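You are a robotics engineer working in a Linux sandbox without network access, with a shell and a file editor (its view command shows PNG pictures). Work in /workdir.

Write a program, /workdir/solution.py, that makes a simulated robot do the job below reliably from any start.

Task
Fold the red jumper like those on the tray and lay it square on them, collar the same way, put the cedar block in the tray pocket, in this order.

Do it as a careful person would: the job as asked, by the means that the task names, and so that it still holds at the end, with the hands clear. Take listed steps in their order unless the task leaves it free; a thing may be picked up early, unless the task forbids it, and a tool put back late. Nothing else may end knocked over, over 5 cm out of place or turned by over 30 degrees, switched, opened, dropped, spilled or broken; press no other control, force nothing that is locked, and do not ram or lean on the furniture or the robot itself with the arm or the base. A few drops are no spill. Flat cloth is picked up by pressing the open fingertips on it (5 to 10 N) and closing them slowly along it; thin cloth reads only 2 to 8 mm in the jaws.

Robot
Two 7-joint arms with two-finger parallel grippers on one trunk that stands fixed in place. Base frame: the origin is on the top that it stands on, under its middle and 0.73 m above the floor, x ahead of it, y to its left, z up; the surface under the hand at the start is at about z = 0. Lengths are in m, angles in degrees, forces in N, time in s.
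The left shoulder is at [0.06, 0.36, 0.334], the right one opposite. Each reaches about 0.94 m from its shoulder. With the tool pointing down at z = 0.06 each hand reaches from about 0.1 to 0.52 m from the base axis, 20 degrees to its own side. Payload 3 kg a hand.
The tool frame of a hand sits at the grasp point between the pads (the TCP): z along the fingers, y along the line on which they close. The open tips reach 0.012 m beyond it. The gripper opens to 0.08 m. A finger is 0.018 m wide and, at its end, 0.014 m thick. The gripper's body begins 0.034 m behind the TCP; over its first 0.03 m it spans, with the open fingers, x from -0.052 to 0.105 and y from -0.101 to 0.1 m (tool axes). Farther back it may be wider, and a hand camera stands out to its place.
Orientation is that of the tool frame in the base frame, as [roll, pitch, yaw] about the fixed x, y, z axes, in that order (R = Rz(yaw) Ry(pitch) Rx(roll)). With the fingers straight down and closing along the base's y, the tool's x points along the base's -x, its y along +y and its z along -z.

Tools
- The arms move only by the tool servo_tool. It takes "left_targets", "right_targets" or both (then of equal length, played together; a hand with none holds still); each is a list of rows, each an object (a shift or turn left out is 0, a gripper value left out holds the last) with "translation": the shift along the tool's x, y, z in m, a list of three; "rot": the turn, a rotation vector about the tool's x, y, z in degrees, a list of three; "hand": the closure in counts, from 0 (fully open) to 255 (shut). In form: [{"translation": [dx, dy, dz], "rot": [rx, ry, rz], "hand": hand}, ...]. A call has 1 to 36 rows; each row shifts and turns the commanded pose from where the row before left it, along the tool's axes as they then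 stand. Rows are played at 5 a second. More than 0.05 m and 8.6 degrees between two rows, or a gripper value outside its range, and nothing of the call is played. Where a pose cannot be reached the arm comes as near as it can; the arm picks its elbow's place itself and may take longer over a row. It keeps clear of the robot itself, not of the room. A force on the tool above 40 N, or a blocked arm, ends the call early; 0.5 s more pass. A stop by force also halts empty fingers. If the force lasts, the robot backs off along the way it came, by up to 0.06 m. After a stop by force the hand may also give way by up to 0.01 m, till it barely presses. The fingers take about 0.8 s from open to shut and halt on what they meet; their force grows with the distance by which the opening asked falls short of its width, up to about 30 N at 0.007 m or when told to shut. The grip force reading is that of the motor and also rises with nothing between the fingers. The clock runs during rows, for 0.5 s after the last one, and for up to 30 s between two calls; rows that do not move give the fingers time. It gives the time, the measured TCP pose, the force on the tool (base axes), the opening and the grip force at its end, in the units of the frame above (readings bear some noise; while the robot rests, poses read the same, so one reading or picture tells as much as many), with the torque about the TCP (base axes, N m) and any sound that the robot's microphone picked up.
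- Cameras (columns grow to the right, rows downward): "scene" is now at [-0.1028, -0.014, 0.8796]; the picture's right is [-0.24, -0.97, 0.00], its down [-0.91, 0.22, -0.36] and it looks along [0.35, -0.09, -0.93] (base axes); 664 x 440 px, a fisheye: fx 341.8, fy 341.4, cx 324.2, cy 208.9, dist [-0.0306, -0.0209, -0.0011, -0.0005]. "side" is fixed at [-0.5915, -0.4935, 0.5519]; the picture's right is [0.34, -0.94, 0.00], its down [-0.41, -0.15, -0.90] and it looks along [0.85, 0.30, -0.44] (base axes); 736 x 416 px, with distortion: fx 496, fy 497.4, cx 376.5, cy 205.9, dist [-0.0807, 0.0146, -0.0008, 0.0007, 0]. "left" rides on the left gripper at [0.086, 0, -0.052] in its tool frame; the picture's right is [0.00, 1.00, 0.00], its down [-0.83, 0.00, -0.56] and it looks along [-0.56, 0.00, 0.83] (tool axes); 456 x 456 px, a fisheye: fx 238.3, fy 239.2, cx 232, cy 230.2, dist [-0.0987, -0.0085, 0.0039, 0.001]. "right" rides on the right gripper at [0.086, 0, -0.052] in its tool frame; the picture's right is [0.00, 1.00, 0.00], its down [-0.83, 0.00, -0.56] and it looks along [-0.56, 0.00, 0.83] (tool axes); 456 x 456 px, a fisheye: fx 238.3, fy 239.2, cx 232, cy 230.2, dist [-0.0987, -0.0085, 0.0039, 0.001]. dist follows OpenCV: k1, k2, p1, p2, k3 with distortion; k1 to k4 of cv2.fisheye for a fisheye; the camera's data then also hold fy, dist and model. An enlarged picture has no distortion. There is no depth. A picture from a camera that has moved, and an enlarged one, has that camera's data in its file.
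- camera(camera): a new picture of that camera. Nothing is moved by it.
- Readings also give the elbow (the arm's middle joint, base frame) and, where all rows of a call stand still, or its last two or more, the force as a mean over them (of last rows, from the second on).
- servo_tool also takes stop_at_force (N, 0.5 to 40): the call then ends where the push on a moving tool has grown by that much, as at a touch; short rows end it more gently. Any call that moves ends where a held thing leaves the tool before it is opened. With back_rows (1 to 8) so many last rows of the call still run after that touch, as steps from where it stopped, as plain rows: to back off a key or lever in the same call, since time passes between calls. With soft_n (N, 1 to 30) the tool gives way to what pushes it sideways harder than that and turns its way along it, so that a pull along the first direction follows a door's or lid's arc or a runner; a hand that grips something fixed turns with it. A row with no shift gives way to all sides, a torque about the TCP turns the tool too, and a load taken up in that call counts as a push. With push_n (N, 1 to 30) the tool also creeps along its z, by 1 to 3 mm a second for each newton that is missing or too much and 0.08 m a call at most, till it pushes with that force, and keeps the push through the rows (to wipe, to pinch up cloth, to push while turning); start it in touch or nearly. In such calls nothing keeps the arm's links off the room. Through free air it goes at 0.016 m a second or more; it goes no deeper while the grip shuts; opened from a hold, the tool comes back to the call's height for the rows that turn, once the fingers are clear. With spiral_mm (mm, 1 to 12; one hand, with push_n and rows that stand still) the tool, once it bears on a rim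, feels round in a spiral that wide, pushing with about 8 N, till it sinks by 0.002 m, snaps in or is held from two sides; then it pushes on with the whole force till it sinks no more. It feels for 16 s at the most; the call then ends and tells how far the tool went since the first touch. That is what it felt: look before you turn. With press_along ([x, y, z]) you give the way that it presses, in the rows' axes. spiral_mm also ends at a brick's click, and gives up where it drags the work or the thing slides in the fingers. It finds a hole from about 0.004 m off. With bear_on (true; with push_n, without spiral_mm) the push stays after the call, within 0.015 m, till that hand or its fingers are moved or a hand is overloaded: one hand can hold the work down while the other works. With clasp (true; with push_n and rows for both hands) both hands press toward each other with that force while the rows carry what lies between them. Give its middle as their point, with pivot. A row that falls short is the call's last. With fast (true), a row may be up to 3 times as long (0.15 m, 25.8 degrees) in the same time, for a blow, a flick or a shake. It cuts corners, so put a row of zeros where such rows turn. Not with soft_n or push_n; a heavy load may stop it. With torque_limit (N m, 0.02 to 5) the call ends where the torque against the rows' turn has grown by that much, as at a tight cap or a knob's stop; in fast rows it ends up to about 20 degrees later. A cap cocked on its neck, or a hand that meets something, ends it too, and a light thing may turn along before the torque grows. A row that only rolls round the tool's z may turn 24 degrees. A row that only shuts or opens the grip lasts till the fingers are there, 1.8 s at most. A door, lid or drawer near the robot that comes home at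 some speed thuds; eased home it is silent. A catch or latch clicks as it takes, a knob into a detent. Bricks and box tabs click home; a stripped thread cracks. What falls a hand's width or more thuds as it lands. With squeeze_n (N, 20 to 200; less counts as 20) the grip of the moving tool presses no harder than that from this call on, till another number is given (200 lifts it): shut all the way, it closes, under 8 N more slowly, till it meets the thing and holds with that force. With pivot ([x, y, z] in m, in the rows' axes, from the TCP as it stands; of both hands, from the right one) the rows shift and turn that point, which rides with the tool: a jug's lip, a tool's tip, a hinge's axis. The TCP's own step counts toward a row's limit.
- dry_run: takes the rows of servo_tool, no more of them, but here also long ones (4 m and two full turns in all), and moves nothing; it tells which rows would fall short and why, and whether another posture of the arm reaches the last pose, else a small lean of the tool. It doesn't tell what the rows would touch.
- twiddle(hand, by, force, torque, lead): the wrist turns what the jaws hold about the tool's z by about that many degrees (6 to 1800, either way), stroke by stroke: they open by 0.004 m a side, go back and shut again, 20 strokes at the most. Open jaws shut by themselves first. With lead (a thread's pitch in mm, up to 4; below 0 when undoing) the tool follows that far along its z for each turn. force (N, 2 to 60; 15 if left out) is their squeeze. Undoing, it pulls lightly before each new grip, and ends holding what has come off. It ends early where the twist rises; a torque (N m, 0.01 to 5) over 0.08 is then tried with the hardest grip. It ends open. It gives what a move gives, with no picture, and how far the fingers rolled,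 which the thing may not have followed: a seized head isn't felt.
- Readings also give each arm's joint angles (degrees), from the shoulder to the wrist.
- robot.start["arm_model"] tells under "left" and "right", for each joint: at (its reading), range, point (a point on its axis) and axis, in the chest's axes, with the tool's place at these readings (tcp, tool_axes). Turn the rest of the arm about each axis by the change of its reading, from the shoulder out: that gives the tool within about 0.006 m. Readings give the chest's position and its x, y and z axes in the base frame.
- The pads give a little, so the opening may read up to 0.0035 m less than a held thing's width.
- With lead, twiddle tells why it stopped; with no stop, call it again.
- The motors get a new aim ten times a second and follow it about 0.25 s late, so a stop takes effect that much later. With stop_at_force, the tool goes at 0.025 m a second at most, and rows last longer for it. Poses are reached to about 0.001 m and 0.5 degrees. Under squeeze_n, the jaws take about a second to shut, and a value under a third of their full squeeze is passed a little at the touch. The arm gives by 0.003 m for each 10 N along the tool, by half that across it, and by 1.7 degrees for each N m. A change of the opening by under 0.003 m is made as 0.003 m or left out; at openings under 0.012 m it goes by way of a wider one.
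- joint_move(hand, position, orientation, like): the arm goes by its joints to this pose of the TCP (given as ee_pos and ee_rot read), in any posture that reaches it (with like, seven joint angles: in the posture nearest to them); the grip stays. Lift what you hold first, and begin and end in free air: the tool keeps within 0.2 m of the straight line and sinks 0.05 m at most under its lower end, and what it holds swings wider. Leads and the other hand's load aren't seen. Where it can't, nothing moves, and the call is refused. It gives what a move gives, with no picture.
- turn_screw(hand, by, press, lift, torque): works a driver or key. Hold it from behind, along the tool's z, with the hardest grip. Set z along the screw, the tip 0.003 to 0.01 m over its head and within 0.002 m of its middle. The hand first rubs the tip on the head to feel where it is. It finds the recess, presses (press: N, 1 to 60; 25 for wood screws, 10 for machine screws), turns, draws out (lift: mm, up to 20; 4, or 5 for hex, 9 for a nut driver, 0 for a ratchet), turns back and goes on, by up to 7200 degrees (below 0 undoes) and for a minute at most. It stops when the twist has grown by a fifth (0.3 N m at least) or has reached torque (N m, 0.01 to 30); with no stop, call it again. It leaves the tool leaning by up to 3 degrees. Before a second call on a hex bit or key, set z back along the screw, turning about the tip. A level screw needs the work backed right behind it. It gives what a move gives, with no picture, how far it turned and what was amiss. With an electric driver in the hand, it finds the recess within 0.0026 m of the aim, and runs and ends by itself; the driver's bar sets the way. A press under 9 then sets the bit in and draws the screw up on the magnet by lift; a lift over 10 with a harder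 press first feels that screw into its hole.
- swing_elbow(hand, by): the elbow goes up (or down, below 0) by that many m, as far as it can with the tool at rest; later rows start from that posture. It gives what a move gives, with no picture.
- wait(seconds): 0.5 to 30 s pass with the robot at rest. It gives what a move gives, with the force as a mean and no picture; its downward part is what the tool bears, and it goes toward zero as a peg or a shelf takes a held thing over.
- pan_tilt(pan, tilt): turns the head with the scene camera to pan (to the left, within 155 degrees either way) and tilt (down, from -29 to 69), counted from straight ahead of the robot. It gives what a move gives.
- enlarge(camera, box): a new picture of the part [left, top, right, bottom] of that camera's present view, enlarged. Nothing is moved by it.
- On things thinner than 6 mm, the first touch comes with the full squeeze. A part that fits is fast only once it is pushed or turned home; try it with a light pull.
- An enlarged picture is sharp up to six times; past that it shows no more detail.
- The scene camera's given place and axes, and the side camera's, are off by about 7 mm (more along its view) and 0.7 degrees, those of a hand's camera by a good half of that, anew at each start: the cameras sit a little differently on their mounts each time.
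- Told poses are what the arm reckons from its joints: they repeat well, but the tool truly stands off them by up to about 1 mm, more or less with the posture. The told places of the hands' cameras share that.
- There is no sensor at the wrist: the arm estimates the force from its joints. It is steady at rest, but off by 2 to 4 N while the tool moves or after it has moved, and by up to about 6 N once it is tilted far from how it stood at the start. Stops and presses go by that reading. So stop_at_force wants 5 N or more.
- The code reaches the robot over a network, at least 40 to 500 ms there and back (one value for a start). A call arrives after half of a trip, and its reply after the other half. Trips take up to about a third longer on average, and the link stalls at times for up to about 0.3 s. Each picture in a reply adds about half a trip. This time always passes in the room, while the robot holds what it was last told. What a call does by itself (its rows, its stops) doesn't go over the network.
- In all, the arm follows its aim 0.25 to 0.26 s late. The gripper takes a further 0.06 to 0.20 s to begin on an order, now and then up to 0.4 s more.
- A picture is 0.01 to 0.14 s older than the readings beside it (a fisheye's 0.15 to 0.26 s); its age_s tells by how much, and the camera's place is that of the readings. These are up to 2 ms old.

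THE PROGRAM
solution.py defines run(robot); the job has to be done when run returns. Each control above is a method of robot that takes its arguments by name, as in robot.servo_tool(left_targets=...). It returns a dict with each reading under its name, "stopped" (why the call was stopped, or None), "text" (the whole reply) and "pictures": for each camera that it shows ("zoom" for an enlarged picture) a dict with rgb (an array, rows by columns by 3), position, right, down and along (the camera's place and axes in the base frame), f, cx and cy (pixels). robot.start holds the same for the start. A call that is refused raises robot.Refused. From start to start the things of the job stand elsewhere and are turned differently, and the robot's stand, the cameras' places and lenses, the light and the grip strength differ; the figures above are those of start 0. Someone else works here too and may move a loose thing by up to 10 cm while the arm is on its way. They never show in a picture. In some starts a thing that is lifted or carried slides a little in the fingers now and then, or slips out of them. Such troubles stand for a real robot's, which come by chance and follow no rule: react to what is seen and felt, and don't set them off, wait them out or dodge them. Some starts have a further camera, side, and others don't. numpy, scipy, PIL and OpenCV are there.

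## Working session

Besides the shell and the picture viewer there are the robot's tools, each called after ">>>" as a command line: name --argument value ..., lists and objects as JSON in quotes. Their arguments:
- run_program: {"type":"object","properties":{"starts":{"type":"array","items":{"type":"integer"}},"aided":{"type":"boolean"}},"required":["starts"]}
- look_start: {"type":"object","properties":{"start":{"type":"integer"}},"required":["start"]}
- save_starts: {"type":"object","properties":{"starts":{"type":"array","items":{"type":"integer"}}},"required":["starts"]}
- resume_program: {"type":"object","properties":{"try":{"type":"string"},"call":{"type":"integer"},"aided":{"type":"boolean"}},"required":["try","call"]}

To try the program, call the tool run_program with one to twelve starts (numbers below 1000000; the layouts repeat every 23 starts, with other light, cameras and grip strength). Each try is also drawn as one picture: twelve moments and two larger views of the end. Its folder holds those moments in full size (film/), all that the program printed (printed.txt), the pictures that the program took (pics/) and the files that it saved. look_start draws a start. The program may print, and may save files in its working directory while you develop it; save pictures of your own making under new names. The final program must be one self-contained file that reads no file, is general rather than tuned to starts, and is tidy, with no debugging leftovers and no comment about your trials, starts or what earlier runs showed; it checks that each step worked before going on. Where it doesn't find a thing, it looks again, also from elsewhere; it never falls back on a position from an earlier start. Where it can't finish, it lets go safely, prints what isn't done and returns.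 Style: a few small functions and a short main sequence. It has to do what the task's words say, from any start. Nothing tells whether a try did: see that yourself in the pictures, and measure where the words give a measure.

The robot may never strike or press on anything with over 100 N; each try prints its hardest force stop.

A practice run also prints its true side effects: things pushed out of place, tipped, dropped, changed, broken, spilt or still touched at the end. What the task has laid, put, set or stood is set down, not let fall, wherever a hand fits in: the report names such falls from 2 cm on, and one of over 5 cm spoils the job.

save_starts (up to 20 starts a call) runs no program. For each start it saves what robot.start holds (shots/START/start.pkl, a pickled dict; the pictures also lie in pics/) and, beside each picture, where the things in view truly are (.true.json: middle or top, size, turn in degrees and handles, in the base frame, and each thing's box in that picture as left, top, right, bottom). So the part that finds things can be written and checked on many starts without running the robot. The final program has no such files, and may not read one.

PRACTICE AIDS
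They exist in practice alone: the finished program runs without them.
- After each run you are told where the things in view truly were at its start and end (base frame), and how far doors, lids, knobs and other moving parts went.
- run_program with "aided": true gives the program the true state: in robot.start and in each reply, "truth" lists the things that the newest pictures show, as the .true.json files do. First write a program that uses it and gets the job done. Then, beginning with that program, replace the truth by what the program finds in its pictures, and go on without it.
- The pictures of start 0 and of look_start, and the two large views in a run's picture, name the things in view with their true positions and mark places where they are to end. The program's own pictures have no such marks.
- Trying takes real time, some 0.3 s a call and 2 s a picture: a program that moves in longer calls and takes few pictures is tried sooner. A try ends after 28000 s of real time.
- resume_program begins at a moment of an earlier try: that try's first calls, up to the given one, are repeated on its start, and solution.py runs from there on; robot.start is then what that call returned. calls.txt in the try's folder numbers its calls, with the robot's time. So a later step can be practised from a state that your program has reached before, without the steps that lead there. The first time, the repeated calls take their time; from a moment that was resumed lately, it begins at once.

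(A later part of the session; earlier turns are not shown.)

View /workdir/tmp/m1.png

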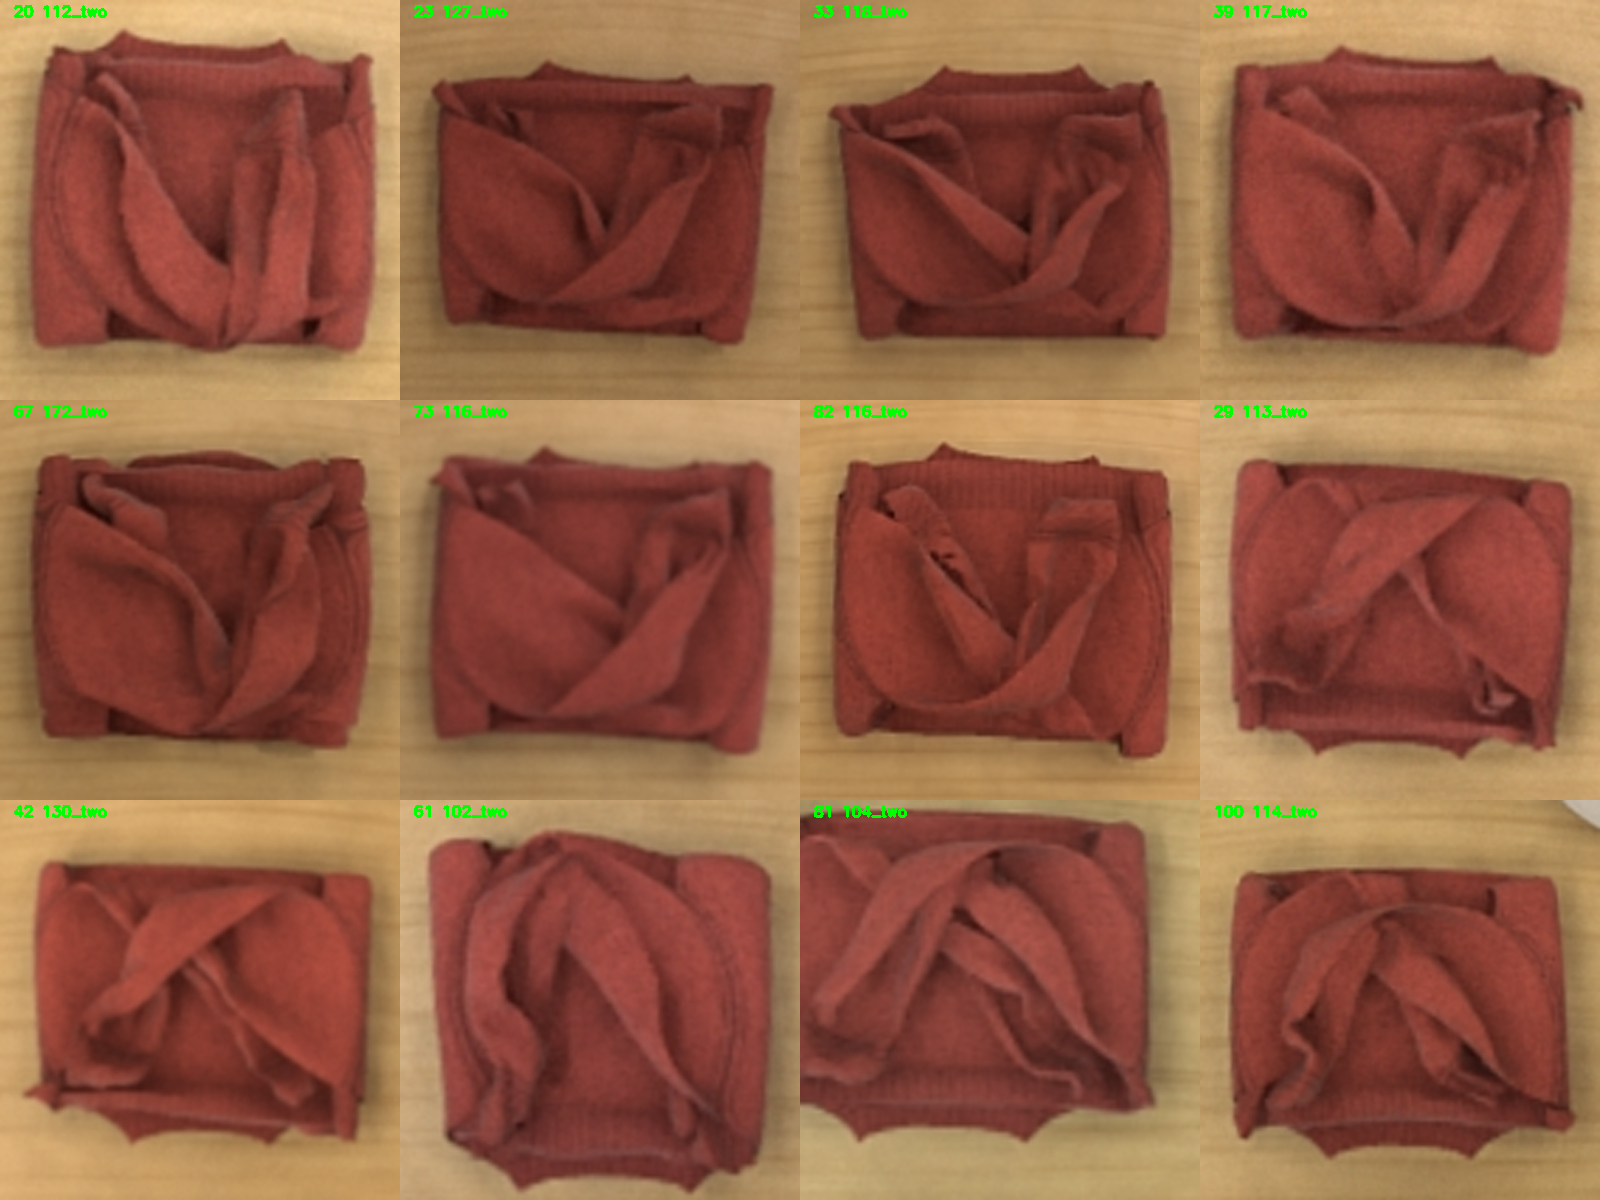

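View /workdir/tmp/m.png

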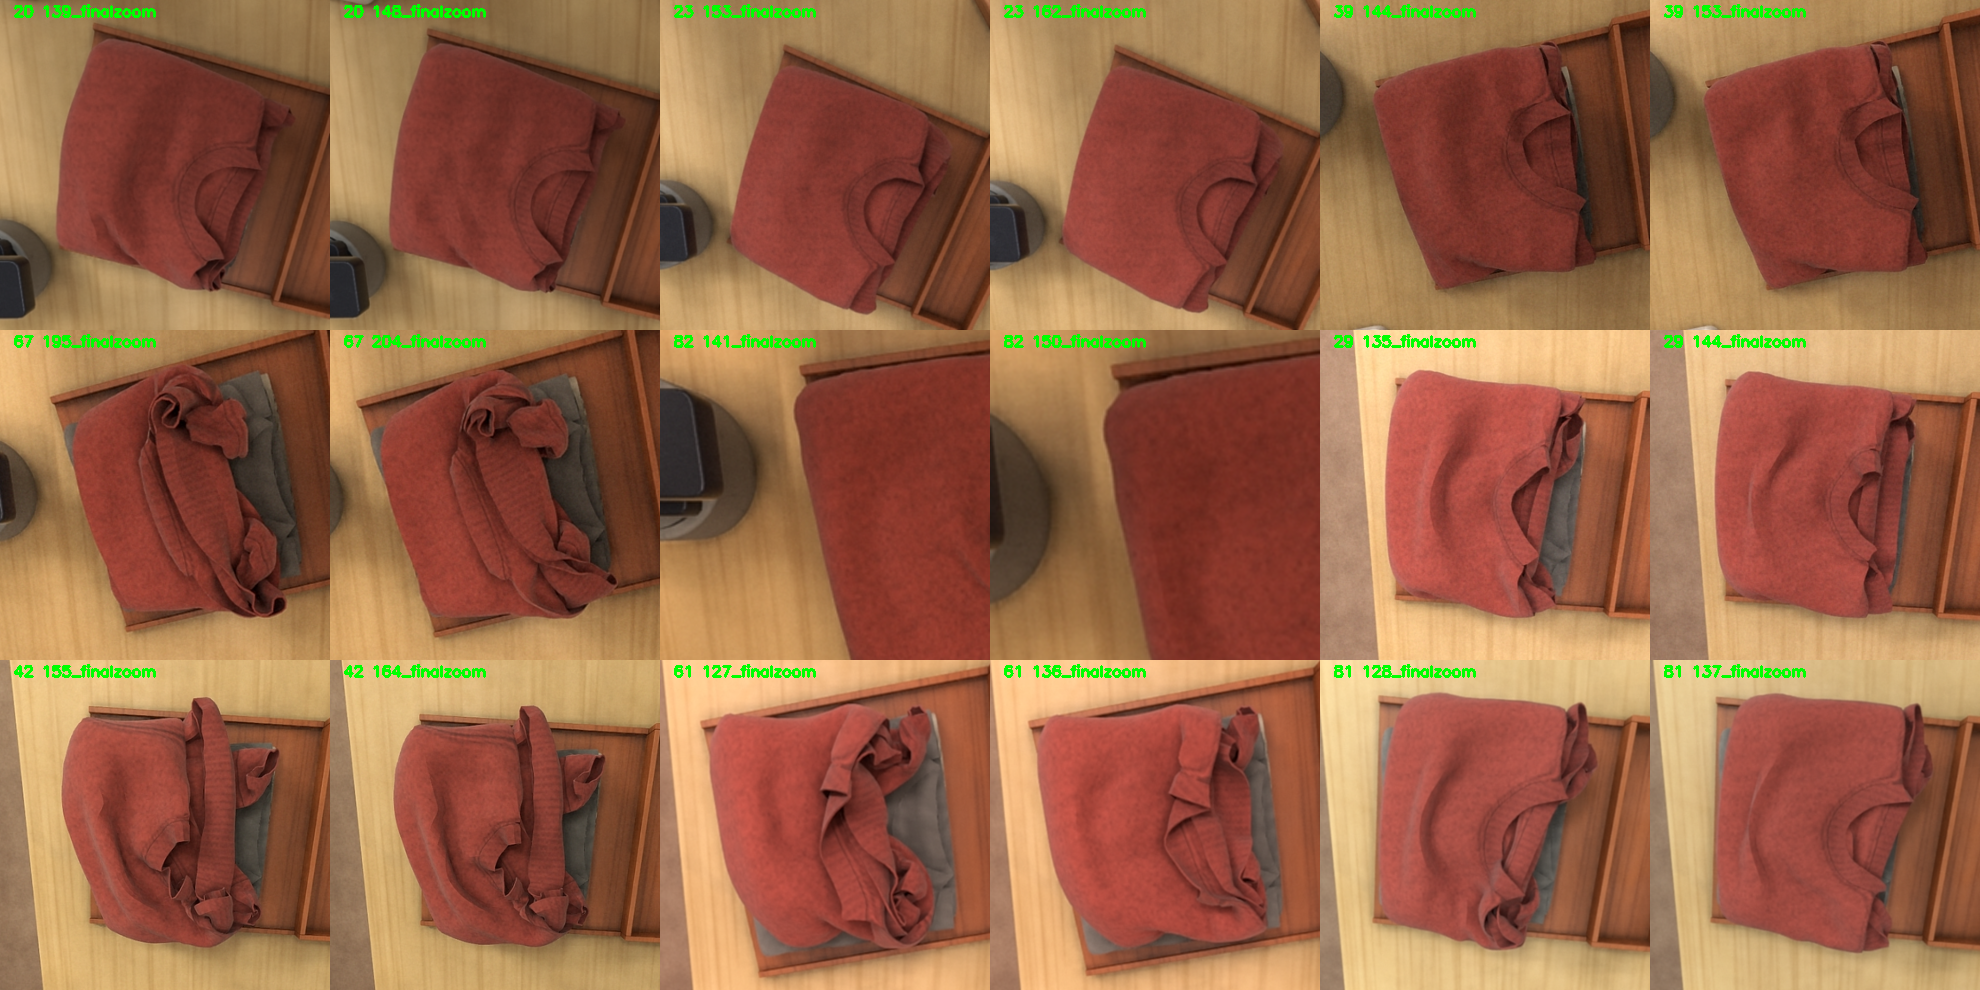

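```bash
cd /workdir; for s in 33 73 100; do echo "== $s"; awk '/^package/{p=1} p' runs/032_start$s/log.txt | grep -v "^ *File\|^ *\^\|^Traceback" | cut -c1-330 | head -44; done
```

```text
== 33
package 0.168 [-0.098  0.112] 0.21 ends [-0.098  0.106] [-0.094  0.116] v [-0.    0.17] height 0.053
[119] servo_tool real 2 sim 278.2  
    near [0.428 0.378 0.342] [ 0. -0. -0.] F [-0.8, -0.4, 0.7] w 0.03 q [-28, -35, 23, 148, 14, 66, -15] elb [-0.03  0.28  0.64] 
[120] joint_move real 3 sim 281.2  
    near [0.372 0.45  0.118] [-90.  -3.  -2.] F [-0.6, 1.6, -0.3] w 0.03 q [22, -11, -44, 167, -17, 26, -95] elb [0.08 0.41 0.66] 
[121] servo_tool real 5 sim 285.1  
    far [0.374 0.32  0.118] [90.  3. 20.] F [-1.6, -0.8, -0.5] w 0.03 q [35, 50, 34, 92, -35, 29, -6] elb [ 0.27 -0.16  0.48] 
[122] joint_move real 2 sim 286.4  
    far [0.372 0.32  0.118] [90.  3. 20.] F [-1.9, -0.1, -1.3] w 0.03 q [40, 48, 29, 93, -27, 27, -11] elb [ 0.25 -0.15  0.49] 
[123] servo_tool real 6 sim 289.1  ['left hand out of reach, approached as far as the arm can: row 2 (row 2: the arm would meet the other arm; short by 0.011 m and 0.0 degrees)']
    near [0.373 0.45  0.056] [-90.   2.   0.] F [-1.5, 0.8, 1.2] w 0.055 q [73, -38, -109, 160, -79, 36, -53] elb [0.07 0.59 0.57] 
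    far [0.372 0.32  0.068] [90.  3. 20.] F [-0.5, -0.4, -0.4] w 0.055 q [42, 53, 26, 91, -29, 23, -10] elb [ 0.26 -0.14  0.46] 
SHORT 0.04
[124] swing_elbow real 15 sim 291.1  ['right hand out of reach, approached as far as the arm can: row 1']
    near [0.372 0.45  0.056] [-90.  -1.  -1.] F [-0.3, 1.4, -0.3] w 0.055 q [109, -11, -137, 165, -42, 11, -77] elb [0.15 0.46 0.63] 
[125] servo_tool real 25 sim 294.0  
    near [0.372 0.45  0.032] [-90.  -1.  -1.] F [-0.9, -0.6, 2.2] w 0.055 q [120, -18, -151, 161, -59, 10, -64] elb [0.18 0.48 0.61] 
    far [0.375 0.334 0.03 ] [90.  3. 20.] F [-0.9, 0.3, -0.1] w 0.055 q [44, 60, 24, 85, -29, 23, -11] elb [ 0.26 -0.12  0.43] 
[126] servo_tool real 111 sim 300.6  
    near [0.373 0.45  0.02 ] [-90.  -1.  -1.] F [-2.3, 0.3, 8.9] w 0.0351 q [124, -21, -156, 159, -67, 8, -56] elb [0.19 0.49 0.6 ] 
    far [0.375 0.34  0.021] [90.  3. 20.] F [-1.6, 2.8, 8.7] w 0.0372 q [45, 61, 23, 82, -30, 22, -10] elb [ 0.26 -0.11  0.42] 
[127] servo_tool real 40 sim 302.9  
    near [0.373 0.45  0.02 ] [-90.  -1.  -1.] F [2.0, 2.6, 9.1] w 0.0164 q [124, -21, -156, 159, -66, 9, -57] elb [0.19 0.49 0.6 ] 
    far [0.377 0.34  0.022] [90.  3. 20.] F [1.7, 0.4, 9.3] w 0.0185 q [46, 61, 23, 82, -30, 22, -10] elb [ 0.26 -0.11  0.42] 
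[128] servo_tool real 38 sim 305.0 stopped in row 2 (right hand): the held thing left the tool; the commanded pose is now the measured one 
    near [0.373 0.45  0.021] [-90.  -1.  -1.] F [-0.7, 0.3, 3.9] w 0.0115 q [124, -20, -156, 159, -67, 9, -57] elb [0.19 0.49 0.6 ] 
    far [0.377 0.34  0.023] [90.  3. 20.] F [-0.8, -1.1, 1.7] w 0.0115 q [46, 61, 23, 82, -30, 22, -10] elb [ 0.26 -0.11  0.42] 
[129] servo_tool real 32 sim 306.8  
    near [0.373 0.45  0.021] [-90.  -1.  -1.] F [-0.5, 0.2, 4.7] w 0.0073 q [124, -20, -156, 159, -68, 8, -56] elb [0.19 0.49 0.6 ] 
    far [0.376 0.341 0.023] [90.  3. 20.] F [-0.3, -2.4, 1.5] w 0.0042 q [45, 61, 23, 82, -30, 22, -11] elb [ 0.26 -0.11  0.42] 
tips [ 0.072  0.127 -0.033  0.123] aside 0.012 half 0.056
[130] servo_tool real 45 sim 309.3  ['left hand out of reach, approached as far as the arm can: row 6 (row 6: the arm would meet the other arm; short by 0.012 m and 0.0 degrees)']
    near [0.412 0.441 0.139] [-90. -13.  -2.] F [-2.0, 0.7, -2.4] w 0.0069 q [61, -14, -77, 154, -21, 45, -88] elb [0.1  0.45 0.64] 
    far [0.407 0.328 0.127] [ 90. -12.  17.] F [-1.1, -0.3, -0.4] w 0.0042 q [32, 58, 39, 77, -17, 46, -25] elb [ 0.29 -0.16  0.45] 
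SHORT 0.143
TROUBLE ^^^^^^^^^^^^^^^^^^^^^^^^^^^^^^
    self.check(ways)
    ~~~~~~~~~~^^^^^^
    expect(short < 0.04, self.now["stopped"] or "a hand fell short")
    ~~~~~~^^^^^^^^^^^^^^^^^^^^^^^^^^^^^^^^^^^^^^^^^^^^^^^^^^^^^^^^^^
    raise Trouble(otherwise)
<run_path>.Trouble: a hand fell short

[131] servo_tool real 21 sim 310.7  
== 73
package 0.169 [-0.105  0.099] 0.205 ends [-0.104  0.099] [-0.103  0.098] v [-0.001  0.171] height 0.05
[117] servo_tool real 2 sim 247.5  
    near [0.433 0.389 0.342] [0. 0. 0.] F [1.6, 1.1, -1.0] w 0.0302 q [-29, -34, 22, 148, 14, 65, -16] elb [-0.02  0.28  0.64] 
[118] joint_move real 3 sim 250.4  
    near [0.401 0.451 0.118] [-88.   3.   0.] F [1.2, 0.6, 0.3] w 0.0302 q [26, -7, -45, 166, -16, 17, -93] elb [0.1  0.41 0.66] 
[119] servo_tool real 4 sim 254.2  
    far [0.405 0.321 0.119] [92.  2. 20.] F [-2.0, -0.8, 0.8] w 0.03 q [78, 48, -18, 87, 37, 32, -53] elb [ 0.15 -0.09  0.49] 
[120] joint_move real 3 sim 256.0  
    far [0.405 0.321 0.118] [92.  2. 20.] F [-3.8, -0.7, 1.8] w 0.03 q [55, 46, 9, 89, 2, 27, -34] elb [ 0.21 -0.12  0.5 ] 
[121] servo_tool real 4 sim 258.4  ['left hand out of reach, approached as far as the arm can: row 1 (row 1: the arm would meet the other arm; short by 0.013 m and 0.0 degrees)']
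    near [0.4   0.45  0.073] [-88.   3.   0.] F [0.7, 0.7, -0.7] w 0.0602 q [-4, 5, -8, 165, 12, 7, -112] elb [0.17 0.38 0.64] 
    far [0.405 0.32  0.085] [92.  2. 20.] F [-2.4, -1.1, 0.3] w 0.0602 q [55, 49, 9, 88, 2, 24, -34] elb [ 0.22 -0.11  0.48] 
SHORT 0.057
TROUBLE ^^^^^^^^^^^^^^^^^^^^^^^^^^^^^^
    self.check(ways)
    ~~~~~~~~~~^^^^^^
    expect(short < 0.04, self.now["stopped"] or "a hand fell short")
    ~~~~~~^^^^^^^^^^^^^^^^^^^^^^^^^^^^^^^^^^^^^^^^^^^^^^^^^^^^^^^^^^
    raise Trouble(otherwise)
<run_path>.Trouble: a hand fell short

[122] servo_tool real 1 sim 259.8  
    far [0.405 0.32  0.085] [92.  2. 20.] F [-1.4, -1.5, 1.2] w 0.0799 q [54, 49, 10, 89, 2, 24, -34] elb [ 0.22 -0.11  0.48] 
[123] servo_tool real 1 sim 260.8  ['left hand out of reach, approached as far as the arm can: row 1 (row 1: the arm would meet the other arm; short by 0.011 m and 0.0 degrees)']
    far [0.405 0.32  0.099] [92.  0.  0.] F [-2.7, -2.1, 0.8] w 0.0799 q [55, 48, 9, 89, 2, 25, -34] elb [ 0.22 -0.12  0.49] 
SHORT 0.121
[124] servo_tool real 1 sim 262.0  
    near [0.4   0.45  0.073] [-88.   3.  -0.] F [0.8, 0.6, -0.6] w 0.0799 q [-4, 5, -8, 165, 12, 7, -112] elb [0.17 0.38 0.64] 
[125] servo_tool real 2 sim 264.0  
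    near [0.401 0.451 0.22 ] [-88.   0.   0.] F [1.2, 0.2, -1.9] w 0.0799 q [-6, -25, -10, 162, -6, 42, -99] elb [0.   0.37 0.66] 
GAVE UP =3, force=9)
    ~~~~~^^^^^^^^^^^^^^^^^^^^^^^^^^^^^^^^^^^^^^^^^^^
    b.move({h: [p] for h, p in spots.items()}, opening=width)
    ~~~~~~^^^^^^^^^^^^^^^^^^^^^^^^^^^^^^^^^^^^^^^^^^^^^^^^^^^
    self.check(ways)
    ~~~~~~~~~~^^^^^^
    expect(short < 0.04, self.now["stopped"] or "a hand fell short")
    ~~~~~~^^^^^^^^^^^^^^^^^^^^^^^^^^^^^^^^^^^^^^^^^^^^^^^^^^^^^^^^^^
    raise Trouble(otherwise)
<run_path>.Trouble: a hand fell short

== 100
package 0.172 [-0.104  0.102] 0.206 ends [-0.102  0.096] [-0.102  0.104] v [0.002 0.174] height 0.047
[115] joint_move real 5 sim 251.0  
    near [0.297 0.26  0.118] [-90. -20.   6.] F [-1.4, -0.7, -0.3] w 0.03 q [-20, -16, 47, 167, 19, 47, -82] elb [0.05 0.29 0.65] 
[116] joint_move REFUSED it found no way there; nothing moved
[117] servo_tool real 3 sim 253.9  
    far [0.299 0.131 0.119] [ 90. -18.  25.] F [3.0, -1.4, -0.9] w 0.03 q [8, 29, 52, 135, 23, 17, -58] elb [ 0.25 -0.27  0.59] 
[118] servo_tool real 10 sim 255.2  
    near [0.299 0.26  0.029] [-90. -17.   5.] F [-0.9, 0.1, -0.2] w 0.055 q [-24, 13, 37, 166, -22, 23, -54] elb [0.2  0.37 0.63] 
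    far [0.298 0.13  0.029] [ 90. -18.  25.] F [3.2, -0.1, 2.2] w 0.0548 q [15, 43, 43, 132, 18, 6, -60] elb [ 0.3  -0.24  0.52] 
[119] swing_elbow real 18 sim 256.8  ['right hand out of reach, approached as far as the arm can: row 1']
    far [0.298 0.129 0.028] [ 90. -18.  25.] F [2.4, -1.2, 4.2] w 0.0548 q [36, 35, 26, 128, 58, 16, -89] elb [ 0.23 -0.19  0.55] 
[120] servo_tool real 32 sim 259.4  
    near [0.298 0.26  0.027] [-90. -17.   5.] F [0.7, 0.6, 7.5] w 0.0548 q [-22, 14, 36, 167, -24, 21, -52] elb [0.21 0.37 0.62] 
    far [0.298 0.13  0.028] [ 90. -18.  25.] F [3.7, -2.0, 7.7] w 0.0546 q [36, 35, 26, 128, 58, 15, -89] elb [ 0.23 -0.19  0.55] 
[121] servo_tool real 34 sim 262.0  
    near [0.297 0.26  0.024] [-90. -17.   5.] F [-0.8, 0.0, 9.5] w 0.0367 q [-22, 14, 35, 166, -25, 21, -52] elb [0.21 0.37 0.62] 
    far [0.297 0.132 0.026] [ 90. -18.  25.] F [1.2, -1.8, 9.4] w 0.0365 q [36, 36, 27, 127, 59, 14, -89] elb [ 0.23 -0.19  0.55] 
[122] servo_tool real 63 sim 266.0  
    near [0.296 0.261 0.022] [-90. -17.   5.] F [0.3, -0.9, 8.6] w 0.0168 q [-21, 15, 34, 166, -26, 21, -51] elb [0.22 0.37 0.62] 
    far [0.296 0.132 0.023] [ 90. -18.  25.] F [2.5, -0.9, 7.6] w 0.0185 q [36, 36, 27, 127, 58, 14, -89] elb [ 0.24 -0.18  0.55] 
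[123] servo_tool real 117 sim 272.4  
    near [0.296 0.261 0.02 ] [-90. -17.   5.] F [1.2, -1.3, 6.1] w 0.0069 q [-21, 15, 33, 166, -27, 21, -50] elb [0.22 0.37 0.62] 
    far [0.296 0.133 0.022] [ 90. -18.  25.] F [2.2, -0.8, 4.6] w 0.0071 q [36, 36, 27, 127, 58, 15, -89] elb [ 0.24 -0.19  0.55] 
tips [ 0.066  0.127 -0.058  0.127] aside 0.005 half 0.066
[124] servo_tool real 86 sim 276.9  
    near [0.255 0.261 0.269] [-90. -35.   3.] F [-1.0, -0.3, -1.8] w 0.0067 q [-100, 61, 121, 157, -23, 95, -33] elb [0.09 0.62 0.53] 
    far [0.255 0.128 0.269] [ 90. -35.  22.] F [2.2, -0.8, -1.0] w 0.0069 q [31, 3, 26, 129, 49, 60, -63] elb [ 0.12 -0.28  0.65] 
[125] swing_elbow real 21 sim 278.8  ['left hand out of reach, approached as far as the arm can: row 1']
    near [0.254 0.26  0.269] [-90. -35.   3.] F [-1.3, -0.5, -1.6] w 0.0067 q [-144, 34, 164, 158, 3, 88, -66] elb [-0.02  0.44  0.64] 
    T [[0.247, 0.258, 0.259], [0.253, 0.116, 0.261], [0.259, 0.269, 0.274], [0.289, 0.241, 0.024]] [0.33, 0.26, 0.118] 0.12 0.28
[127] servo_tool real 57 sim 283.1  
    near [ 0.402 -0.058  0.202] [-92.  -0. -10.] F [0.0, -0.4, -1.5] w 0.0065 q [-88, -9, 138, 133, 23, 34, -60] elb [0.11 0.25 0.64] 
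    far [ 0.397 -0.191  0.202] [88.  0. 10.] F [0.8, -0.5, 0.9] w 0.0067 q [14, -19, 12, 161, 23, 35, -81] elb [ 0.03 -0.35  0.66] 
    T [[0.402, -0.063, 0.19], [0.398, -0.205, 0.198], [0.404, -0.048, 0.203], [0.401, -0.002, 0.017]] [0.427, -0.026, 0.04] 0.17 0.214
[130] servo_tool real 47 sim 287.2  ['left hand out of reach, approached as far as the arm can: row 7 (row 7: the arm would meet the other arm; short by 0.011 m and 3.0 degrees)']
    near [ 0.336 -0.059  0.15 ] [-92. -23. -22.] F [0.0, 0.9, -1.9] w 0.0065 q [-98, -9, 154, 140, 45, 28, -75] elb [0.11 0.24 0.63] 
    far [ 0.321 -0.19   0.145] [ 88. -22.  -3.] F [1.2, -1.4, 0.6] w 0.0067 q [63, -19, -36, 167, -11, 36, -50] elb [ 0.09 -0.42  0.66] 
SHORT 0.086
TROUBLE ^^^^^^^^^^^^^^^^^^^^^^^^^^^^^^
    self.check(ways)
    ~~~~~~~~~~^^^^^^
    expect(short < 0.04, self.now["stopped"] or "a hand fell short")
    ~~~~~~^^^^^^^^^^^^^^^^^^^^^^^^^^^^^^^^^^^^^^^^^^^^^^^^^^^^^^^^^^
    raise Trouble(otherwise)
```

```bash
cd /workdir; awk '/^end/{exit} {print}' runs/032_start67/log.txt | grep -v "^ *File\|^ *\^\|^Traceback" | cut -c1-300 | sed -n 12,150p
```

```text
[7] pan_tilt real 3 sim 14.9  
[8] joint_move real 2 sim 17.0  
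    near [0.36 0.64 0.24] [0. 0. 0.] F [0.0, 0.9, 0.3] w 0.0801 q [-43, -16, 0, 151, 0, 45, -43] elb [0.06 0.36 0.66] 
[9] joint_move real 4 sim 20.6  
    far [0.27  0.063 0.342] [ 90.  -0. -20.] F [-0.3, -0.3, -0.7] w 0.0801 q [56, -2, 11, 118, -8, 83, -21] elb [ 0.09 -0.29  0.65] 
    T [[0.048, 0.535, 0.003], [0.183, 0.672, 0.003], [0.096, 0.665, 0.035], [0.055, 0.577, 0.001]] [0.149, 0.589, 0.004] 0.19 0.07
table 0.619 rim 0.118 pile [0.2   0.013] [ 0.97  -0.243] [0.176 0.185]
[11] joint_move real 2 sim 23.3  
    far [0.27  0.113 0.342] [ 90.  -0. -20.] F [0.4, -0.8, -1.2] w 0.0801 q [85, 6, -16, 107, -6, 86, -21] elb [ 0.09 -0.25  0.64] 
    T [[0.048, 0.535, 0.003], [0.183, 0.672, 0.003], [0.096, 0.665, 0.035], [0.055, 0.577, 0.001]] [0.149, 0.589, 0.004] 0.19 0.07
block 0 [[ 0.009 -0.009  0.188 42.879]]
[13] servo_tool real 5 sim 29.9  
    far [ 0.28  -0.66   0.299] [0. 0. 0.] F [-0.1, -0.5, -1.1] w 0.0801 q [17, -64, -61, 148, -52, 83, -11] elb [-0.17 -0.51  0.51] ELBOWBACK
[14] joint_move real 3 sim 32.3  
    far [ 0.28 -0.66  0.3 ] [0. 0. 0.] F [1.0, -1.5, -1.1] w 0.0801 q [-27, -32, -26, 152, -15, 58, -42] elb [-0.05 -0.34  0.64] 
[15] joint_move real 3 sim 34.8  
    near [0.269 0.188 0.2  ] [-27.  -8.   7.] F [-1.0, 0.1, 1.0] w 0.0801 q [-1, -43, 47, 168, 33, 61, -13] elb [-0.11  0.3   0.6 ] ELBOWBACK
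[16] dry_run real 1 sim None  ['every row is in reach']
chosen near [  -0.009    0.188    0.02  -137.121   18.32    17.011]
[17] servo_tool real 5 sim 39.9  
    near [-0.008  0.187  0.08 ] [-137.   20.   22.] F [-1.0, 1.7, 0.6] w 0.0801 q [51, -26, 83, 173, 31, 47, -40] elb [-0.08  0.41  0.62] ELBOWBACK
    T [[0.048, 0.535, 0.003], [0.183, 0.672, 0.003], [0.096, 0.665, 0.035], [0.055, 0.577, 0.001]] [0.149, 0.589, 0.004] 0.19 0.07
block 0 [[ 0.004 -0.006  0.189 45.   ]]
block true [-0.004  0.186  0.011] 44.0
[19] servo_tool real 2 sim 42.1  
    near [-0.006  0.189  0.045] [-137.   20.   20.] F [-1.1, 0.0, 0.8] w 0.0801 q [28, -20, 106, 173, 32, 35, -38] elb [-0.09  0.35  0.62] ELBOWBACK
[20] servo_tool real 3 sim 44.6  
    near [-0.006  0.189  0.02 ] [-137.   20.   20.] F [-1.7, 0.4, 1.8] w 0.0801 q [10, -22, 128, 173, 41, 26, -44] elb [-0.11  0.32  0.61] ELBOWBACK
[21] servo_tool real 2 sim 46.4  
    near [-0.006  0.189  0.02 ] [-137.   18.   18.] F [-1.6, 0.5, 1.8] w 0.0312 q [10, -22, 128, 173, 42, 26, -44] elb [-0.11  0.32  0.61] ELBOWBACK
[22] servo_tool real 6 sim 48.9 stopped in row 8 (right hand): the held thing left the tool; the commanded pose is now the measured one 
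    near [0.076 0.188 0.116] [-27.  -8.   7.] F [-2.0, 0.6, 0.4] w 0.0 q [38, -33, 69, 173, 28, 61, -33] elb [-0.1   0.39  0.62] ELBOWBACK
SHORT 0.211
TROUBLE ways)
    ~~~~~~~~~~^^^^^^
    expect(short < 0.04, self.now["stopped"] or "a hand fell short")
    ~~~~~~^^^^^^^^^^^^^^^^^^^^^^^^^^^^^^^^^^^^^^^^^^^^^^^^^^^^^^^^^^
    raise Trouble(otherwise)
<run_path>.Trouble: stopped in row 8 (right hand): the held thing left the tool; the commanded pose is now the measured one

[23] servo_tool real 1 sim 50.1  
    far [ 0.28 -0.66  0.3 ] [0. 0. 0.] F [0.1, 0.8, 0.7] w 0.0801 q [-27, -32, -26, 152, -16, 58, -41] elb [-0.05 -0.34  0.64] 
[24] servo_tool real 2 sim 51.7  
    near [0.076 0.188 0.116] [-104.    9.   33.] F [-1.9, 0.5, 0.6] w 0.0299 q [38, -33, 69, 173, 28, 60, -33] elb [-0.1   0.39  0.62] ELBOWBACK
[25] servo_tool real 6 sim 55.0  
    near [0.195 0.289 0.22 ] [-104.  -38.   20.] F [-1.8, 2.1, -1.9] w 0.0299 q [14, -33, 16, 167, 6, 89, -84] elb [-0.05  0.36  0.64] 
[26] joint_move real 4 sim 57.7  
    near [0.36 0.64 0.24] [0. 0. 0.] F [-0.4, 0.3, 0.1] w 0.0299 q [-43, -16, 0, 151, 0, 45, -43] elb [0.05 0.36 0.66] 
[27] servo_tool real 8 sim 63.3  
    far [0.269 0.113 0.341] [ 90.  -0. -20.] F [-0.4, -1.5, 1.3] w 0.0801 q [24, 8, 47, 107, -12, 86, -15] elb [ 0.13 -0.26  0.64] 
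[28] joint_move real 5 sim 66.3  
    far [0.27  0.113 0.342] [ 90.  -0. -20.] F [0.6, 0.7, -0.4] w 0.0801 q [82, 6, -14, 107, -6, 86, -21] elb [ 0.1  -0.25  0.64] 
    T [[0.048, 0.535, 0.003], [0.183, 0.672, 0.003], [0.096, 0.665, 0.035], [0.055, 0.577, 0.001]] [0.149, 0.589, 0.004] 0.19 0.07
block 0 [[ 0.009  0.044  0.192 66.801]]
[30] servo_tool real 10 sim 72.8  
    far [ 0.279 -0.66   0.299] [0. 0. 0.] F [0.3, 0.1, 0.6] w 0.0801 q [17, -65, -61, 148, -53, 83, -10] elb [-0.18 -0.51  0.5 ] ELBOWBACK
[31] joint_move real 4 sim 75.2  
    far [ 0.28 -0.66  0.3 ] [0. 0. 0.] F [2.1, 0.2, -0.2] w 0.0801 q [-28, -32, -26, 152, -16, 58, -41] elb [-0.05 -0.34  0.64] 
[32] joint_move real 3 sim 77.7  
    near [0.27  0.192 0.2  ] [-26.  -9.   7.] F [-0.8, -0.5, 0.6] w 0.0299 q [-1, -42, 46, 167, 32, 62, -12] elb [-0.11  0.3   0.61] ELBOWBACK
[33] dry_run real 2 sim None  ['right hand would fall short: row 7, 8, 9, 10, 11, 12, 13, 14, 15, 16, 17, 18, 19, 20, 21, 22, 23, 24, 25 (row 7: joint 2, 4 at its end (1 is at the shoulder); short by 0.003 m and 14.0 degrees; another posture of the arm reaches the last pose)']
[34] dry_run real 2 sim None  ['every row is in reach']
chosen near [   0.044    0.192    0.02  -113.199   21.009   23.635]
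[35] servo_tool real 6 sim 82.7  
    near [0.045 0.193 0.08 ] [-113.   21.   27.] F [-1.3, 1.0, 1.1] w 0.0801 q [39, -35, 91, 174, 37, 52, -31] elb [-0.13  0.41  0.59] ELBOWBACK
    T [[0.048, 0.535, 0.003], [0.183, 0.672, 0.003], [0.096, 0.665, 0.035], [0.055, 0.577, 0.001]] [0.149, 0.589, 0.004] 0.19 0.07
block 0 []
block 0.006 []
block 0.057 []
block true [0.015 0.146 0.011] 67.0
[37] servo_tool real 2 sim 85.0  
    near [0.044 0.192 0.044] [-113.   21.   25.] F [-0.8, 1.6, 2.4] w 0.0801 q [22, -30, 109, 173, 42, 40, -30] elb [-0.14  0.36  0.59] ELBOWBACK
[38] servo_tool real 4 sim 87.3 stopped in row 6 (right hand): the force on the tool changed by as much as was asked; the commanded pose now l 
    near [0.044 0.192 0.024] [-113.   21.   25.] F [-1.7, 0.5, 2.0] w 0.0801 q [11, -31, 122, 172, 47, 35, -33] elb [-0.15  0.33  0.58] ELBOWBACK
[39] servo_tool real 2 sim 89.3  
    near [0.044 0.192 0.024] [-113.   21.   24.] F [-1.3, 0.6, 0.4] w 0.0 q [11, -32, 122, 172, 47, 36, -32] elb [-0.15  0.33  0.58] ELBOWBACK
TROUBLE lock
    lean = take_block(b, table, hand, block, (0, 15, -15, 30, -30, 40, -40, 90), range(0, 45, 5))
    expect(b.width(hand) > 0.015, "the fingers missed the block")
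    ~~~~~~^^^^^^^^^^^^^^^^^^^^^^^^^^^^^^^^^^^^^^^^^^^^^^^^^^^^^^^
    raise Trouble(otherwise)
<run_path>.Trouble: the fingers missed the block

[40] servo_tool real 1 sim 90.5  
    far [ 0.28 -0.66  0.3 ] [0. 0. 0.] F [0.8, 1.8, 0.0] w 0.0801 q [-27, -32, -26, 152, -16, 58, -41] elb [-0.05 -0.34  0.64] 
[41] servo_tool real 3 sim 92.1  
    near [0.044 0.192 0.024] [-113.   21.   24.] F [-1.2, 0.6, 0.4] w 0.0299 q [11, -32, 122, 172, 47, 36, -32] elb [-0.15  0.33  0.58] ELBOWBACK
[42] servo_tool real 3 sim 94.5  ["right hand out of reach, approached as far as the arm can: row 7 (row 7: the arm would meet the robot's body; short by 0.014 m and 5.0 degrees)"]
    near [0.111 0.237 0.139] [-113.  -39.   20.] F [-1.7, 1.0, -1.1] w 0.0299 q [25, -42, 70, 174, 28, 75, -61] elb [-0.14  0.37  0.59] ELBOWBACK
SHORT 0.129
[43] joint_move real 4 sim 97.7  
    near [0.36  0.641 0.24 ] [0. 0. 0.] F [-0.9, -0.3, 0.0] w 0.0299 q [-44, -16, 1, 151, 1, 45, -44] elb [0.06 0.35 0.66] 
[44] servo_tool real 7 sim 103.2  
    far [0.27  0.112 0.342] [ 90.  -0. -20.] F [-0.5, -1.8, -0.5] w 0.0801 q [24, 8, 47, 107, -12, 86, -15] elb [ 0.13 -0.26  0.64] 
[45] joint_move real 5 sim 106.2  
    far [0.27  0.112 0.342] [ 90.  -0. -20.] F [0.0, -1.4, -0.9] w 0.0801 q [83, 6, -15, 108, -6, 85, -21] elb [ 0.09 -0.25  0.64] 
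    T [[0.048, 0.535, 0.003], [0.183, 0.672, 0.003], [0.096, 0.665, 0.035], [0.055, 0.577, 0.001]] [0.149, 0.589, 0.004] 0.19 0.07
block 0 [[ 0.008 -0.007  0.126 66.038]]
[47] servo_tool real 7 sim 112.7  
    far [ 0.281 -0.66   0.301] [0. 0. 0.] F [-0.1, -1.0, -0.1] w 0.0801 q [17, -65, -60, 148, -53, 83, -10] elb [-0.18 -0.51  0.51] ELBOWBACK
[48] joint_move real 4 sim 115.2  
    far [ 0.28 -0.66  0.3 ] [0. 0. 0.] F [0.5, 0.6, 0.3] w 0.0801 q [-28, -32, -25, 152, -16, 58, -41] elb [-0.05 -0.34  0.64] 
[49] joint_move real 3 sim 117.8  
    near [0.27  0.126 0.2  ] [-35.   0.   0.] F [0.3, -1.1, -0.3] w 0.0299 q [8, -39, 48, 167, 38, 48, -14] elb [-0.1   0.32  0.62] ELBOWBACK
[50] dry_run real 1 sim None  ['every row is in reach']
chosen near [  -0.007    0.126    0.02  -113.962    4.061    9.138]
[51] servo_tool real 4 sim 121.9  
    near [-0.008  0.126  0.081] [-114.    5.   13.] F [-0.7, 0.5, 0.7] w 0.0798 q [44, -20, 78, 172, 41, 34, -34] elb [-0.06  0.37  0.64] 
    T [[0.048, 0.535, 0.003], [0.183, 0.672, 0.003], [0.096, 0.665, 0.035], [0.055, 0.577, 0.001]] [0.149, 0.589, 0.004] 0.19 0.07
block 0 [[ 0.003 -0.005  0.125 68.199]]
block true [-0.002  0.123  0.011] 68.0
[53] servo_tool real 2 sim 124.1  
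    near [-0.004  0.124  0.045] [-114.    4.   11.] F [-0.5, -0.7, 2.1] w 0.0798 q [4, -12, 117, 172, 41, 19, -35] elb [-0.05  0.29  0.64] 
[54] servo_tool real 3 sim 126.3  
    near [-0.004  0.125  0.021] [-114.    4.   11.] F [-1.2, -0.3, 1.0] w 0.0798 q [-12, -19, 138, 168, 65, 17, -52] elb [-0.09  0.27  0.61] ELBOWBACK
[55] servo_tool real 2 sim 128.2  
    near [-0.004  0.125  0.021] [-114.    4.    9.] F [-1.1, -0.2, 1.3] w 0.0312 q [-12, -19, 138, 168, 65, 17, -52] elb [-0.09  0.27  0.61] ELBOWBACK
[56] servo_tool real 9 sim 132.6  
    near [0.27  0.125 0.201] [-35.   0.   0.] F [-2.6, 0.6, 0.0] w 0.0312 q [9, -38, 46, 167, 37, 48, -12] elb [-0.1   0.33  0.62] ELBOWBACK
[57] dry_run real 2 sim None  ['every row is in reach']
chosen near [  0.38   -0.273   0.02  -34.562  -8.235   5.673]
[58] servo_tool real 8 sim 137.5  
    near [ 0.379 -0.274  0.056] [-35.  -8.   6.] F [-1.4, 0.4, 0.9] w 0.0307 q [34, 64, 41, 74, -36, 65, 44] elb [0.29 0.14 0.42] 
[59] servo_tool real 3 sim 140.1 stopped in row 8 (right hand): the force on the tool changed by as much as was asked; the commanded pose now l 
    near [ 0.381 -0.274  0.031] [-35.  -8.   6.] F [-1.5, 0.1, 1.3] w 0.0307 q [36, 66, 40, 72, -36, 64, 43] elb [0.29 0.13 0.4 ] 
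TROUBLE ^^^^^^^^^^^^^^^^^^^^^^^^^^^^^^^^^^^^^^^^^^^^^^^^^^^^^^^^^^^
    expect(b.at(hand)[2] < p[2] + 0.008, "the block didn't come down all the way")
    ~~~~~~^^^^^^^^^^^^^^^^^^^^^^^^^^^^^^^^^^^^^^^^^^^^^^^^^^^^^^^^^^^^^^^^^^^^^^^^
    raise Trouble(otherwise)
<run_path>.Trouble: the block didn't come down all the way

[60] servo_tool real 3 sim 141.2  
    far [ 0.28 -0.66  0.3 ] [0. 0. 0.] F [1.0, -0.7, -0.5] w 0.0801 q [-28, -32, -26, 152, -16, 58, -41] elb [-0.05 -0.34  0.64] 
[61] servo_tool real 3 sim 143.1 stopped in row 5 (right hand): the held thing left the tool; the commanded pose is now the measured one 
    near [ 0.38  -0.264  0.199] [-35.  -8.   5.] F [-0.8, 0.4, 0.4] w 0.0 q [30, 50, 46, 76, -30, 76, 43] elb [0.27 0.17 0.49] 
SHORT 0.62
[62] servo_tool real 2 sim 144.7  
    near [ 0.38  -0.264  0.199] [-35.  -8.   6.] F [-0.8, 0.6, 0.2] w 0.0299 q [30, 50, 46, 76, -30, 76, 43] elb [0.27 0.17 0.49] 
[63] servo_tool real 6 sim 150.0  
```

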